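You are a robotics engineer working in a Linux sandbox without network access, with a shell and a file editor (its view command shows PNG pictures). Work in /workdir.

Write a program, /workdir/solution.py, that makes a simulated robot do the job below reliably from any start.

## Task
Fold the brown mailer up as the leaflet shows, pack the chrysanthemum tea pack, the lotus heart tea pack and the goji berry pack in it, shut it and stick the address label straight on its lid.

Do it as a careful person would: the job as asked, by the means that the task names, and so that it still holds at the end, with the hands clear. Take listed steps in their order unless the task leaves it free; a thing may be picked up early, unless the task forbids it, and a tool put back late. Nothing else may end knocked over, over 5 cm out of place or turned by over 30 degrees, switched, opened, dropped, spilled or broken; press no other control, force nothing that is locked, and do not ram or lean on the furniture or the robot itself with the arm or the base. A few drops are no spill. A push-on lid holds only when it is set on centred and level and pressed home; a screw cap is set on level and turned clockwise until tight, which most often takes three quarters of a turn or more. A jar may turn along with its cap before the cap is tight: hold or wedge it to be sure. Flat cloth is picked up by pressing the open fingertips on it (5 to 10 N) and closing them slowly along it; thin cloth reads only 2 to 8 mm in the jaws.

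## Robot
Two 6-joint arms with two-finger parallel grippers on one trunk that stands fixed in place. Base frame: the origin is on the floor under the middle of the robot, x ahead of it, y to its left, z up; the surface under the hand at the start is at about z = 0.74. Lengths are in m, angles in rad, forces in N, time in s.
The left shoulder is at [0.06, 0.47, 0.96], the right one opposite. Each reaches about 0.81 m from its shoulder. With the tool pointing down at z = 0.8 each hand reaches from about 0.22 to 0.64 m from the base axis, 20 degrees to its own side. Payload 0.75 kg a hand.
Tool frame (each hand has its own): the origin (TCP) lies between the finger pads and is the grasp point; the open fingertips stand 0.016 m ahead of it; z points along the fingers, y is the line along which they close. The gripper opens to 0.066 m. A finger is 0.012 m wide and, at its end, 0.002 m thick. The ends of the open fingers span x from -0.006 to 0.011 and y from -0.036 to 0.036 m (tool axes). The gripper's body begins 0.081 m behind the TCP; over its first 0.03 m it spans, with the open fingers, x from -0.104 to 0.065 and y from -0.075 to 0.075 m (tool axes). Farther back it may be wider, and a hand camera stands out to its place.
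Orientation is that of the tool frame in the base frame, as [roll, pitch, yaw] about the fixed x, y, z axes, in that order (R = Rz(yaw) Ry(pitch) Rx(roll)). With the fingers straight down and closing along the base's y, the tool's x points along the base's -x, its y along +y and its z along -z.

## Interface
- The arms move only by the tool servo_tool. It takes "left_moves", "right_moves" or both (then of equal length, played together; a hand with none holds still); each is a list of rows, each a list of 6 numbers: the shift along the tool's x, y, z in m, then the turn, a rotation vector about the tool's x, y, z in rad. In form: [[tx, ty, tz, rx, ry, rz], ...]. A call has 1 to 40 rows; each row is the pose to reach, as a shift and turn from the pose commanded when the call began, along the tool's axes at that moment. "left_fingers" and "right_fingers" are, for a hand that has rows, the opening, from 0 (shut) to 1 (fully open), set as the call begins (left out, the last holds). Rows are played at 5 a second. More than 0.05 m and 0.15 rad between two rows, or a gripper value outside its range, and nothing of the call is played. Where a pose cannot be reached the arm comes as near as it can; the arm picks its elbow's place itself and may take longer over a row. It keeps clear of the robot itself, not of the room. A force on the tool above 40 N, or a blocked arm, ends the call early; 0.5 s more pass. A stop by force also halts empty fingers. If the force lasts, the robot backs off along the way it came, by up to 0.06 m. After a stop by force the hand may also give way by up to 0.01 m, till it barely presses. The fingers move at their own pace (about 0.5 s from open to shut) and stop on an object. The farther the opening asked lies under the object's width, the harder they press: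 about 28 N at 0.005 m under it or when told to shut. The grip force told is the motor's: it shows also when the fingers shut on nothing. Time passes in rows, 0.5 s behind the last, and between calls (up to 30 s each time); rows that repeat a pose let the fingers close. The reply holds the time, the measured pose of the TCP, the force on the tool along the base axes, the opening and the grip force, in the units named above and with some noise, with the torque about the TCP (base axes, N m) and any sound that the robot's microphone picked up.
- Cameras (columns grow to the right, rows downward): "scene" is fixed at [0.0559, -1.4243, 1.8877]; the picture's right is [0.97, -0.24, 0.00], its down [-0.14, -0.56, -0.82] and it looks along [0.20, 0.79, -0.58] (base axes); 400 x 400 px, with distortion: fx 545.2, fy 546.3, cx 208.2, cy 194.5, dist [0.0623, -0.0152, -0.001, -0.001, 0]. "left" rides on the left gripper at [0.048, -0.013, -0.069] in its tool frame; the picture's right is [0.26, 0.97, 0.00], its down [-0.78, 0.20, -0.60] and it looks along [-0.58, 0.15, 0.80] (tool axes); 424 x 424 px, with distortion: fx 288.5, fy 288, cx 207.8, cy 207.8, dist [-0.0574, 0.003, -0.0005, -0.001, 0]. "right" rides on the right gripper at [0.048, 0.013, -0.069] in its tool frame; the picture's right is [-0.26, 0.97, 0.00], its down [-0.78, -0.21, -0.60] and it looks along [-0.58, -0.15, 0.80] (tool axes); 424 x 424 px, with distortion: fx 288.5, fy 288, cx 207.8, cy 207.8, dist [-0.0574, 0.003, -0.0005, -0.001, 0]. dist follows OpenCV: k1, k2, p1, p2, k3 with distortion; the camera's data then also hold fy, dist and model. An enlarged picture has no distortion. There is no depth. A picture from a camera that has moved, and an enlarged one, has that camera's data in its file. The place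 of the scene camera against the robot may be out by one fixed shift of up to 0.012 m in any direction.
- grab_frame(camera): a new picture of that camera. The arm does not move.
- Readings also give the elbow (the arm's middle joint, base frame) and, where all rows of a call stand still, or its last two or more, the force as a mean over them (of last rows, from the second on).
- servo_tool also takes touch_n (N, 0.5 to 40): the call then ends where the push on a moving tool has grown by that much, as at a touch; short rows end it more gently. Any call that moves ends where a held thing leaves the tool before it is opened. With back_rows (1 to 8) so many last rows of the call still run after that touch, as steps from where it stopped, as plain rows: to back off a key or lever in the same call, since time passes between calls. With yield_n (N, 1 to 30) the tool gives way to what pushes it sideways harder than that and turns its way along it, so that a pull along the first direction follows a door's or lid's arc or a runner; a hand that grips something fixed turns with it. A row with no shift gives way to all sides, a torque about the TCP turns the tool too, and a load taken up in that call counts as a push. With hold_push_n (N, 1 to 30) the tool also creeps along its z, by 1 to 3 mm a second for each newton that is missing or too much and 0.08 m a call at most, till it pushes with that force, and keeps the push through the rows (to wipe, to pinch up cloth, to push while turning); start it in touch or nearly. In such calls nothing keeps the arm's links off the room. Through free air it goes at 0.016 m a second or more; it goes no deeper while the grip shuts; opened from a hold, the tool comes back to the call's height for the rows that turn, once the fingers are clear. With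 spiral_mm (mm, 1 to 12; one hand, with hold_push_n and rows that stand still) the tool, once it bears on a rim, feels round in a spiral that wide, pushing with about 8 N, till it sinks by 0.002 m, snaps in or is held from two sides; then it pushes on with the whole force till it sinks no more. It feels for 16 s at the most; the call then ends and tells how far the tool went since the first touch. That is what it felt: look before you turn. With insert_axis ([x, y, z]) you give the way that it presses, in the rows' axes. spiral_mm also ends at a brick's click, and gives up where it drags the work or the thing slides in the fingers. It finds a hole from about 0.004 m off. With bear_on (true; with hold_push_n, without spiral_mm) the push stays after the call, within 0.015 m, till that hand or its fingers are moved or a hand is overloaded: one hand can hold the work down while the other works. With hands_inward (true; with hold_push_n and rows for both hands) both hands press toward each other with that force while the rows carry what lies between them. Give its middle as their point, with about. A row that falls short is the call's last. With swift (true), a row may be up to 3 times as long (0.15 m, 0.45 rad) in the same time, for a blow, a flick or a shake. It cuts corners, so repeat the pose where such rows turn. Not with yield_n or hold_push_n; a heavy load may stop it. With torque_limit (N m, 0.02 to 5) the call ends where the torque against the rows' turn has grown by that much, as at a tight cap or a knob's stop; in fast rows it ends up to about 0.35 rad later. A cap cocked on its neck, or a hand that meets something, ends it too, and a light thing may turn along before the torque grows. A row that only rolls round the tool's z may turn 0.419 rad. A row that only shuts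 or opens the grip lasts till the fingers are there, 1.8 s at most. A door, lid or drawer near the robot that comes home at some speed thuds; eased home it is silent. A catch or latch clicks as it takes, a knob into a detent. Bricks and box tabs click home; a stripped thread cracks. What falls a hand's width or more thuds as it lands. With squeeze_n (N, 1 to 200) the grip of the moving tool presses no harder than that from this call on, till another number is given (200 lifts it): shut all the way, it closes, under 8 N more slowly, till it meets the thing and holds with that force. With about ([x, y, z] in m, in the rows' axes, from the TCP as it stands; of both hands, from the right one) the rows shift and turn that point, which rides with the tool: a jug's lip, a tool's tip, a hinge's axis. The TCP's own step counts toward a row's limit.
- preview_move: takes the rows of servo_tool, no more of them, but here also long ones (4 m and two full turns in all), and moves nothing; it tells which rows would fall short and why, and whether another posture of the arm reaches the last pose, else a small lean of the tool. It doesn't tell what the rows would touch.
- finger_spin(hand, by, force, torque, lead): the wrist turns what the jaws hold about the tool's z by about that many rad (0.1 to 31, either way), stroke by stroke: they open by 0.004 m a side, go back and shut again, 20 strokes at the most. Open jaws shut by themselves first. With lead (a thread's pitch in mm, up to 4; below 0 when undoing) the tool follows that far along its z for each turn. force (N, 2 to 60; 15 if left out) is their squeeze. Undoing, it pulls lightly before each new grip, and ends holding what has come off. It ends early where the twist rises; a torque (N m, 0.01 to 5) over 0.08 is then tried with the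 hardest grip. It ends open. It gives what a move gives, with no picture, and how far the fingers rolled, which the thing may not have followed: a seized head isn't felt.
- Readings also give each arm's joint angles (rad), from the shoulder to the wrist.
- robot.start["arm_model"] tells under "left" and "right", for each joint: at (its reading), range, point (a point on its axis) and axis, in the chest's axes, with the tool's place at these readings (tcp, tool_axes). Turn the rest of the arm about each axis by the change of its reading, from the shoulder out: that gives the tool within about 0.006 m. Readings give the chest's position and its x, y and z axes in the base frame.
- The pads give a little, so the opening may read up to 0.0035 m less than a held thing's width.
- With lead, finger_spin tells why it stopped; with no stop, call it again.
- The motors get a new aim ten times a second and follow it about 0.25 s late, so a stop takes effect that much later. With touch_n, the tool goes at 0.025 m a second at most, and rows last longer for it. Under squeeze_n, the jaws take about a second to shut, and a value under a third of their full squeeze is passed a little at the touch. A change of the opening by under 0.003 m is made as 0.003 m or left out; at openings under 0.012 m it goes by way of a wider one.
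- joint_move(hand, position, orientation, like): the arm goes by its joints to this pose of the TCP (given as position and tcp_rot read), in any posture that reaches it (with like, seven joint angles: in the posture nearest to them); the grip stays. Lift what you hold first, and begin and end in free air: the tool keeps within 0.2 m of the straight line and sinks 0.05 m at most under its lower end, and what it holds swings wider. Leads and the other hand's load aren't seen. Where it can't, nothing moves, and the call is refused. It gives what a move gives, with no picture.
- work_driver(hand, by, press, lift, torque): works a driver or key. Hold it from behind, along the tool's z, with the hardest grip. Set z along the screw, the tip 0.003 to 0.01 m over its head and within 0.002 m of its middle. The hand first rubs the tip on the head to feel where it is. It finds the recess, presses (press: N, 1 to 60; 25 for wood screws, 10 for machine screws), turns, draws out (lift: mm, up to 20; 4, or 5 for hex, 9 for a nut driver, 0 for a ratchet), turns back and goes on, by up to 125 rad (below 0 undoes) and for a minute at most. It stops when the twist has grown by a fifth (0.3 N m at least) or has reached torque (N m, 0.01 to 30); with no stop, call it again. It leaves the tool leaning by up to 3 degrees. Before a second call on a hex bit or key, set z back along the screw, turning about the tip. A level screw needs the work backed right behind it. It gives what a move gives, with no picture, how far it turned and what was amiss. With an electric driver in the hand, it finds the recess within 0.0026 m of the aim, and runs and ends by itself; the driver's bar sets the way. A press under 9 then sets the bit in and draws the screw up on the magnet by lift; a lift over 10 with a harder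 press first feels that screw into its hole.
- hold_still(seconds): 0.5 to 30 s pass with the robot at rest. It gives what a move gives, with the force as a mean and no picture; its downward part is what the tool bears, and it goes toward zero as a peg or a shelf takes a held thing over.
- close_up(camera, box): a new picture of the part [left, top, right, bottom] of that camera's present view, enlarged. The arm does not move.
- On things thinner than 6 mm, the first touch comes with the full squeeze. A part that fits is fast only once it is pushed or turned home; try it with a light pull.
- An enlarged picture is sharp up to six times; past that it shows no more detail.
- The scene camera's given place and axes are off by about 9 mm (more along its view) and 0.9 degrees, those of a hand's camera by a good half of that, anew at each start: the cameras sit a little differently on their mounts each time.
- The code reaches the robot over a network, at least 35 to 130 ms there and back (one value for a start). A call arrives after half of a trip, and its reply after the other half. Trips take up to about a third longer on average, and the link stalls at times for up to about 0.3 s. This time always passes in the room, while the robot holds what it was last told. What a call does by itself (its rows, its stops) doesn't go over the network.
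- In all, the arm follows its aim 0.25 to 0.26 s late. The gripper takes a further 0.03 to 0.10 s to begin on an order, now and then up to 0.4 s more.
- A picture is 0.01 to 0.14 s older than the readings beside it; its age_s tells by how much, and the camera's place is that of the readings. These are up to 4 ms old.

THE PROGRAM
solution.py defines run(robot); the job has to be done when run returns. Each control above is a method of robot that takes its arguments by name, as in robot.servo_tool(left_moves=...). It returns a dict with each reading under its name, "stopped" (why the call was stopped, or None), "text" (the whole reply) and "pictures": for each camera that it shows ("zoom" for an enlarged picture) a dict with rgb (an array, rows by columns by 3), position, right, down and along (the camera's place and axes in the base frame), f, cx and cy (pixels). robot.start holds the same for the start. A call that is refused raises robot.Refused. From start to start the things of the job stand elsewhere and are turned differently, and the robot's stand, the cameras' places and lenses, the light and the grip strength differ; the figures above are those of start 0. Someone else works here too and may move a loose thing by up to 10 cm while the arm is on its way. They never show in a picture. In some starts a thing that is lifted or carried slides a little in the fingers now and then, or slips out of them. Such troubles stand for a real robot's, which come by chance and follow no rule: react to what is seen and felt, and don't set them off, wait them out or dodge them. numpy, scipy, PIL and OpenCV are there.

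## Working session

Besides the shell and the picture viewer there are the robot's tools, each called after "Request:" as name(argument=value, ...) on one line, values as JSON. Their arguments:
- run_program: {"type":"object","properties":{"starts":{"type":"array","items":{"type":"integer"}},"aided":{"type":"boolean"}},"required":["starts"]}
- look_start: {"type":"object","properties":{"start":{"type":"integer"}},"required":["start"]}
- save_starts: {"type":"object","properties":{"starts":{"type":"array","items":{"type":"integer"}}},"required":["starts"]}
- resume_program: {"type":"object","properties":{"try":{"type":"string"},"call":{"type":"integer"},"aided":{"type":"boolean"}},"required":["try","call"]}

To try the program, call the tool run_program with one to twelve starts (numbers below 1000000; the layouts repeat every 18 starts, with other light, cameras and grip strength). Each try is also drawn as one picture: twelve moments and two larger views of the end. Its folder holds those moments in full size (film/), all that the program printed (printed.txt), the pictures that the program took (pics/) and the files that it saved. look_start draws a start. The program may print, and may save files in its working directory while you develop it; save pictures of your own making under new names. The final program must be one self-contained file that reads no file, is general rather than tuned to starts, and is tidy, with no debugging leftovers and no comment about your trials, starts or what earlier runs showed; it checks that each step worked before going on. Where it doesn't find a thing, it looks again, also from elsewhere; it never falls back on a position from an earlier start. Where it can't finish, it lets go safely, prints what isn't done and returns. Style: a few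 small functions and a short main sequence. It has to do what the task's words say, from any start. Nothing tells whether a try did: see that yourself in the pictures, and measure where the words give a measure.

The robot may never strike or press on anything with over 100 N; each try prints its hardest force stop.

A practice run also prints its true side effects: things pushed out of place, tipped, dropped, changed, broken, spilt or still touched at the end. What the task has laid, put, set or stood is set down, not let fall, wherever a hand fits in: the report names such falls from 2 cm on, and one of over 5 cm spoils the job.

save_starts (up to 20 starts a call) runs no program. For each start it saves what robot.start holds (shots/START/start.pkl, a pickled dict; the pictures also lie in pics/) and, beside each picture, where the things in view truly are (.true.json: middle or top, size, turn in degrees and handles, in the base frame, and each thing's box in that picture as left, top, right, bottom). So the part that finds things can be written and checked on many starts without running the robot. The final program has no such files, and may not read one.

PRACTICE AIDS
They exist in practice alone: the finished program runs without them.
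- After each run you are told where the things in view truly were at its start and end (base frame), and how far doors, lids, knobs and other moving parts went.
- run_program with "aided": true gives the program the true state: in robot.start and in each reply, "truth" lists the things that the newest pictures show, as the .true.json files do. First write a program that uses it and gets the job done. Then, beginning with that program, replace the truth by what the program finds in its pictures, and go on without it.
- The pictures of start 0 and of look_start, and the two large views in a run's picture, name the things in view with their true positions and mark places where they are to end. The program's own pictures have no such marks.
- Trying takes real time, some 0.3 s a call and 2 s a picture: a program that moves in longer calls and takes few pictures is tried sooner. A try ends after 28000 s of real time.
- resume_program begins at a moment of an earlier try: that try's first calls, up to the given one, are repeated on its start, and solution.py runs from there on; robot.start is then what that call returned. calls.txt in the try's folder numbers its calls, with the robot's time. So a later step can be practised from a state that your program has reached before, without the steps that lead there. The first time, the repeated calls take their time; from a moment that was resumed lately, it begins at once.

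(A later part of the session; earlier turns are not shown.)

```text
truly, at the end (base frame, m): address label middle [0.313, 0.101, 0.806], turned -85.0 degrees; brown mailer left wall top middle [0.302, 0.216, 0.807], turned to 90.4 degrees (shut 90.0, open 0.0); brown mailer right wall top middle [0.321, 0.027, 0.806], turned to 92.4 degrees (shut 90.0, open 0.0); brown mailer left outer wall middle [0.302, 0.219, 0.774], turned to 89.6 degrees (shut 90.0, open 0.0); brown mailer left lid wing middle [0.304, 0.208, 0.78], turned to 89.6 degrees (shut 90.0, open 0.0); brown mailer left inner wall middle [0.303, 0.212, 0.774], turned to 89.0 degrees (shut 90.0, open 0.0); brown mailer right lid wing middle [0.321, 0.035, 0.78], turned to 91.4 degrees (shut 90.0, open 0.0); brown mailer right outer wall middle [0.321, 0.023, 0.774], turned to 89.6 degrees (shut 90.0, open 0.0); brown mailer right inner wall middle [0.321, 0.03, 0.774], turned to 86.9 degrees (shut 90.0, open 0.0); brown mailer lid middle [0.312, 0.121, 0.804], turned to 91.5 degrees (shut 90.0, open 0.0); brown mailer front wall middle [0.253, 0.116, 0.774], turned to 89.4 degrees (shut 90.0, open 0.0); label feeder middle [0.364, -0.216, 0.777], turned -67.0 degrees; brown mailer back wall middle [0.37, 0.127, 0.774], turned to 90.9 degrees (shut 90.0, open 0.0); tea board middle [0.325, 0.523, 0.744], turned 168.0 degrees
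truly, parts that move: brown mailer right outer wall turns from 90 (shut) to 0 (open) degrees: 0 at the start, 0 to 90.4 on the way, 89.6 at the end; brown mailer right wall top turns from 90 (shut) to 0 (open) degrees: -0 at the start, -0.1 to 99.4 on the way, 92.4 at the end; brown mailer right back ear turns from 90 (shut) to 0 (open) degrees: 0 at the start, -64.8 to 162.8 on the way, 89.5 at the end; brown mailer right inner wall turns from 90 (shut) to 0 (open) degrees: -0 at the start, -0 to 109.6 on the way, 86.9 at the end; brown mailer right front ear turns from 90 (shut) to 0 (open) degrees: -0 at the start, -27.9 to 153.5 on the way, 89.5 at the end; brown mailer right lid wing turns from 90 (shut) to 0 (open) degrees: 0 at the start, -3.1 to 157 on the way, 91.4 at the end; brown mailer back wall turns from 90 (shut) to 0 (open) degrees: -0 at the start, -0 to 159.4 on the way, 90.9 at the end; brown mailer front wall turns from 90 (shut) to 0 (open) degrees: 0 at the start, 0 to 146.8 on the way, 89.4 at the end

start 118: the program ran to its end; ended at 1137 s after 654 calls; force stops 0; side effects: none; picture: runs/075_start118/film.png
truly, at the start (base frame, m): brown mailer middle [0.288, 0.102, 0.741], turned -101.0 degrees; chrysanthemum tea pack middle [0.497, 0.476, 0.756], turned 108.0 degrees; brown mailer inside top [0.292, 0.101, 0.743], turned -101.0 degrees; lotus heart tea pack middle [0.411, 0.454, 0.756], turned 101.0 degrees; goji berry pack middle [0.326, 0.432, 0.756], turned 107.0 degrees; address label middle [0.33, -0.31, 0.815], turned -97.0 degrees; brown mailer right outer wall middle [0.264, -0.027, 0.741], turned to 0.0 degrees (shut 90.0, open 0.0); brown mailer back wall middle [0.378, 0.085, 0.741], turned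 to -0.0 degrees (shut 90.0, open 0.0); brown mailer right back ear middle [0.355, -0.034, 0.741], turned to 0.0 degrees (shut 90.0, open 0.0); brown mailer right wall top middle [0.258, -0.062, 0.741], turned to -0.0 degrees (shut 90.0, open 0.0); brown mailer front wall middle [0.199, 0.118, 0.741], turned to -0.0 degrees (shut 90.0, open 0.0); brown mailer right front ear middle [0.177, -0.001, 0.741], turned to -0.0 degrees (shut 90.0, open 0.0); tea board middle [0.411, 0.454, 0.744], turned 105.0 degrees; brown mailer right inner wall middle [0.251, -0.097, 0.741], turned to -0.0 degrees (shut 90.0, open 0.0); brown mailer lid middle [0.467, 0.068, 0.741], turned to -0.0 degrees (shut 90.0, open 0.0); brown mailer right lid wing middle [0.447, -0.041, 0.741], turned to 0.0 degrees (shut 90.0, open 0.0)
truly, at the end (base frame, m): address label middle [0.313, -0.018, 0.806], turned -86.0 degrees; brown mailer left wall top middle [0.303, 0.098, 0.806], turned to 91.8 degrees (shut 90.0, open 0.0); brown mailer right wall top middle [0.317, -0.092, 0.806], turned to 91.9 degrees (shut 90.0, open 0.0); brown mailer left outer wall middle [0.303, 0.101, 0.774], turned to 89.6 degrees (shut 90.0, open 0.0); brown mailer left lid wing middle [0.305, 0.09, 0.78], turned to 90.3 degrees (shut 90.0, open 0.0); brown mailer left inner wall middle [0.304, 0.094, 0.774], turned to 87.6 degrees (shut 90.0, open 0.0); brown mailer right lid wing middle [0.317, -0.083, 0.78], turned to 91.5 degrees (shut 90.0, open 0.0); brown mailer right outer wall middle [0.317, -0.095, 0.774], turned to 89.6 degrees (shut 90.0, open 0.0); brown mailer right inner wall middle [0.316, -0.088, 0.774], turned to 87.4 degrees (shut 90.0, open 0.0); brown mailer lid middle [0.311, 0.003, 0.804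], turned to 91.5 degrees (shut 90.0, open 0.0); brown mailer front wall middle [0.251, -0.001, 0.774], turned to 89.4 degrees (shut 90.0, open 0.0); label feeder middle [0.371, -0.314, 0.777], turned -98.0 degrees; brown mailer back wall middle [0.368, 0.007, 0.774], turned to 90.9 degrees (shut 90.0, open 0.0); tea board middle [0.411, 0.454, 0.744], turned 105.0 degrees
truly, parts that move: brown mailer right outer wall turns from 90 (shut) to 0 (open) degrees: 0 at the start, 0 to 90.4 on the way, 89.6 at the end; brown mailer back wall turns from 90 (shut) to 0 (open) degrees: -0 at the start, -0 to 154.8 on the way, 90.9 at the end; brown mailer right back ear turns from 90 (shut) to 0 (open) degrees: 0 at the start, -50.2 to 162.4 on the way, 89.5 at the end; brown mailer right wall top turns from 90 (shut) to 0 (open) degrees: -0 at the start, -0.1 to 99.2 on the way, 91.9 at the end; brown mailer front wall turns from 90 (shut) to 0 (open) degrees: -0 at the start, -0 to 146.5 on the way, 89.4 at the end; brown mailer right front ear turns from 90 (shut) to 0 (open) degrees: -0 at the start, -27.8 to 154.9 on the way, 89.5 at the end; brown mailer right inner wall turns from 90 (shut) to 0 (open) degrees: -0 at the start, -0 to 108.3 on the way, 87.4 at the end; brown mailer lid turns from 90 (shut) to 0 (open) degrees: -0 at the start, -5.6 to 91.5 on the way, 91.5 at the end

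start 109: the program ran to its end; ended at 1234 s after 762 calls; force stops 1, the hardest at 40 N; side effects: none; picture: runs/075_start109/film.png
truly, at the start (base frame, m): brown mailer middle [0.359, 0.017, 0.741], turned -120.0 degrees; chrysanthemum tea pack middle [0.442, 0.427, 0.756], turned -132.0 degrees; brown mailer inside top [0.362, 0.015, 0.743], turned -120.0 degrees; lotus heart tea pack middle [0.504, 0.364, 0.756], turned -139.0 degrees; goji berry pack middle [0.566, 0.302, 0.756], turned -133.0 degrees; address label middle [0.42, -0.42, 0.815], turned -81.0 degrees; brown mailer right outer wall middle [0.294, -0.097, 0.741], turned to 0.0 degrees (shut 90.0, open 0.0); brown mailer right back ear middle [0.377, -0.133, 0.741], turned to 0.0 degrees (shut 90.0, open 0.0); brown mailer right wall top middle [0.276, -0.128, 0.741], turned to -0.0 degrees (shut 90.0, open 0.0); brown mailer right inner wall middle [0.258, -0.159, 0.741], turned to -0.0 degrees (shut 90.0, open 0.0); brown mailer back wall middle [0.438, -0.029, 0.741], turned to -0.0 degrees (shut 90.0, open 0.0); brown mailer right front ear middle [0.22, -0.044, 0.741], turned to -0.0 degrees (shut 90.0, open 0.0); brown mailer right lid wing middle [0.461, -0.17, 0.741], turned to 0.0 degrees (shut 90.0, open 0.0); brown mailer front wall middle [0.279, 0.062, 0.741], turned to 0.0 degrees (shut 90.0, open 0.0); brown mailer lid middle [0.516, -0.073, 0.741], turned to -0.0 degrees (shut 90.0, open 0.0); tea board middle [0.504, 0.364, 0.744], turned -135.0 degrees
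truly, at the end (base frame, m): address label middle [0.321, -0.034, 0.806], turned -89.0 degrees; brown mailer left wall top middle [0.318, 0.079, 0.806], turned to 91.7 degrees (shut 90.0, open 0.0); brown mailer right wall top middle [0.326, -0.111, 0.806], turned to 92.5 degrees (shut 90.0, open 0.0); brown mailer left lid wing middle [0.32, 0.07, 0.78], turned to 91.4 degrees (shut 90.0, open 0.0); brown mailer left outer wall middle [0.318, 0.082, 0.774], turned to 89.6 degrees (shut 90.0, open 0.0); brown mailer right lid wing middle [0.326, -0.103, 0.78], turned to 90.3 degrees (shut 90.0, open 0.0); brown mailer right outer wall middle [0.326, -0.115, 0.774], turned to 89.6 degrees (shut 90.0, open 0.0); brown mailer left inner wall middle [0.318, 0.075, 0.774], turned to 87.7 degrees (shut 90.0, open 0.0); brown mailer right inner wall middle [0.325, -0.107, 0.774], turned to 86.9 degrees (shut 90.0, open 0.0); brown mailer lid middle [0.322, -0.016, 0.804], turned to 91.4 degrees (shut 90.0, open 0.0); brown mailer front wall middle [0.263, -0.018, 0.774], turned to 89.4 degrees (shut 90.0, open 0.0); brown mailer back wall middle [0.38, -0.014, 0.774], turned to 90.9 degrees (shut 90.0, open 0.0); label feeder middle [0.459, -0.411, 0.777], turned -83.0 degrees; tea board middle [0.504, 0.364, 0.744], turned -135.0 degrees
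truly, parts that move: brown mailer right outer wall turns from 90 (shut) to 0 (open) degrees: 0 at the start, 0 to 90.4 on the way, 89.6 at the end; brown mailer right back ear turns from 90 (shut) to 0 (open) degrees: 0 at the start, -70.9 to 160.9 on the way, 89.5 at the end; brown mailer right wall top turns from 90 (shut) to 0 (open) degrees: -0 at the start, -0.1 to 99.5 on the way, 92.5 at the end; brown mailer right inner wall turns from 90 (shut) to 0 (open) degrees: -0 at the start, -0 to 106 on the way, 86.9 at the end; brown mailer back wall turns from 90 (shut) to 0 (open) degrees: -0 at the start, -0 to 160.4 on the way, 90.9 at the end; brown mailer right front ear turns from 90 (shut) to 0 (open) degrees: -0 at the start, -21.7 to 155.3 on the way, 89.5 at the end; brown mailer right lid wing turns from 90 (shut) to 0 (open) degrees: 0 at the start, -4 to 156.2 on the way, 90.3 at the end; brown mailer front wall turns from 90 (shut) to 0 (open) degrees: 0 at the start, 0 to 144.4 on the way, 89.4 at the end

start 124: the program ran to its end; ended at 1155 s after 677 calls; force stops 0; side effects: none; picture: runs/075_start124/film.png
truly, at the start (base frame, m): brown mailer middle [0.361, -0.053, 0.741], turned -77.0 degrees; chrysanthemum tea pack middle [0.546, 0.426, 0.756], turned 129.0 degrees; brown mailer inside top [0.365, -0.052, 0.743], turned -77.0 degrees; lotus heart tea pack middle [0.476, 0.374, 0.756], turned 122.0 degrees; goji berry pack middle [0.405, 0.322, 0.756], turned 128.0 degrees; address label middle [0.403, -0.399, 0.815], turned -58.0 degrees; brown mailer front wall middle [0.272, -0.073, 0.741], turned to 0.0 degrees (shut 90.0, open 0.0); brown mailer back wall middle [0.45, -0.033, 0.741], turned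 to -0.0 degrees (shut 90.0, open 0.0); brown mailer right outer wall middle [0.39, -0.181, 0.741], turned to 0.0 degrees (shut 90.0, open 0.0); brown mailer right front ear middle [0.3, -0.191, 0.741], turned to -0.0 degrees (shut 90.0, open 0.0); brown mailer left outer wall middle [0.332, 0.075, 0.741], turned to 0.0 degrees (shut 90.0, open 0.0); brown mailer left front ear middle [0.246, 0.045, 0.741], turned to -0.0 degrees (shut 90.0, open 0.0); brown mailer right back ear middle [0.476, -0.151, 0.741], turned to 0.0 degrees (shut 90.0, open 0.0); brown mailer right wall top middle [0.398, -0.216, 0.741], turned to -0.0 degrees (shut 90.0, open 0.0); brown mailer left inner wall middle [0.316, 0.144, 0.742], turned to -0.0 degrees (shut 90.0, open 0.0); tea board middle [0.476, 0.374, 0.744], turned 126.0 degrees
truly, at the end (base frame, m): address label middle [0.314, -0.028, 0.806], turned -89.0 degrees; brown mailer right wall top middle [0.316, -0.104, 0.806], turned to 91.9 degrees (shut 90.0, open 0.0); brown mailer left wall top middle [0.313, 0.086, 0.806], turned to 90.7 degrees (shut 90.0, open 0.0); brown mailer right outer wall middle [0.316, -0.107, 0.774], turned to 89.6 degrees (shut 90.0, open 0.0); brown mailer left lid wing middle [0.314, 0.079, 0.78], turned to 89.1 degrees (shut 90.0, open 0.0); brown mailer right lid wing middle [0.317, -0.095, 0.78], turned to 91.8 degrees (shut 90.0, open 0.0); brown mailer left outer wall middle [0.313, 0.09, 0.774], turned to 89.6 degrees (shut 90.0, open 0.0); brown mailer right inner wall middle [0.316, -0.1, 0.774], turned to 87.5 degrees (shut 90.0, open 0.0); brown mailer left inner wall middle [0.313, 0.083, 0.774], turned to 88.6 degrees (shut 90.0, open 0.0); brown mailer lid middle [0.315,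 -0.009, 0.804], turned to 91.5 degrees (shut 90.0, open 0.0); brown mailer front wall middle [0.255, -0.01, 0.774], turned to 89.4 degrees (shut 90.0, open 0.0); brown mailer back wall middle [0.373, -0.008, 0.774], turned to 90.8 degrees (shut 90.0, open 0.0); label feeder middle [0.438, -0.377, 0.777], turned -58.0 degrees; tea board middle [0.476, 0.374, 0.744], turned 126.0 degrees
truly, parts that move: brown mailer front wall turns from 90 (shut) to 0 (open) degrees: 0 at the start, 0 to 145.9 on the way, 89.4 at the end; brown mailer back wall turns from 90 (shut) to 0 (open) degrees: -0 at the start, -0 to 156.2 on the way, 90.8 at the end; brown mailer right outer wall turns from 90 (shut) to 0 (open) degrees: 0 at the start, -0.1 to 90.4 on the way, 89.6 at the end; brown mailer right front ear turns from 90 (shut) to 0 (open) degrees: -0 at the start, -26.1 to 154.8 on the way, 89.5 at the end; brown mailer left outer wall turns from 90 (shut) to 0 (open) degrees: 0 at the start, -0.6 to 90.4 on the way, 89.6 at the end; brown mailer left front ear turns from 90 (shut) to 0 (open) degrees: -0 at the start, -26.1 to 153.5 on the way, 89.5 at the end; brown mailer right back ear turns from 90 (shut) to 0 (open) degrees: 0 at the start, -53.6 to 163.7 on the way, 89.5 at the end; brown mailer right wall top turns from 90 (shut) to 0 (open) degrees: -0 at the start, -0.3 to 99.3 on the way, 91.9 at the end
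```

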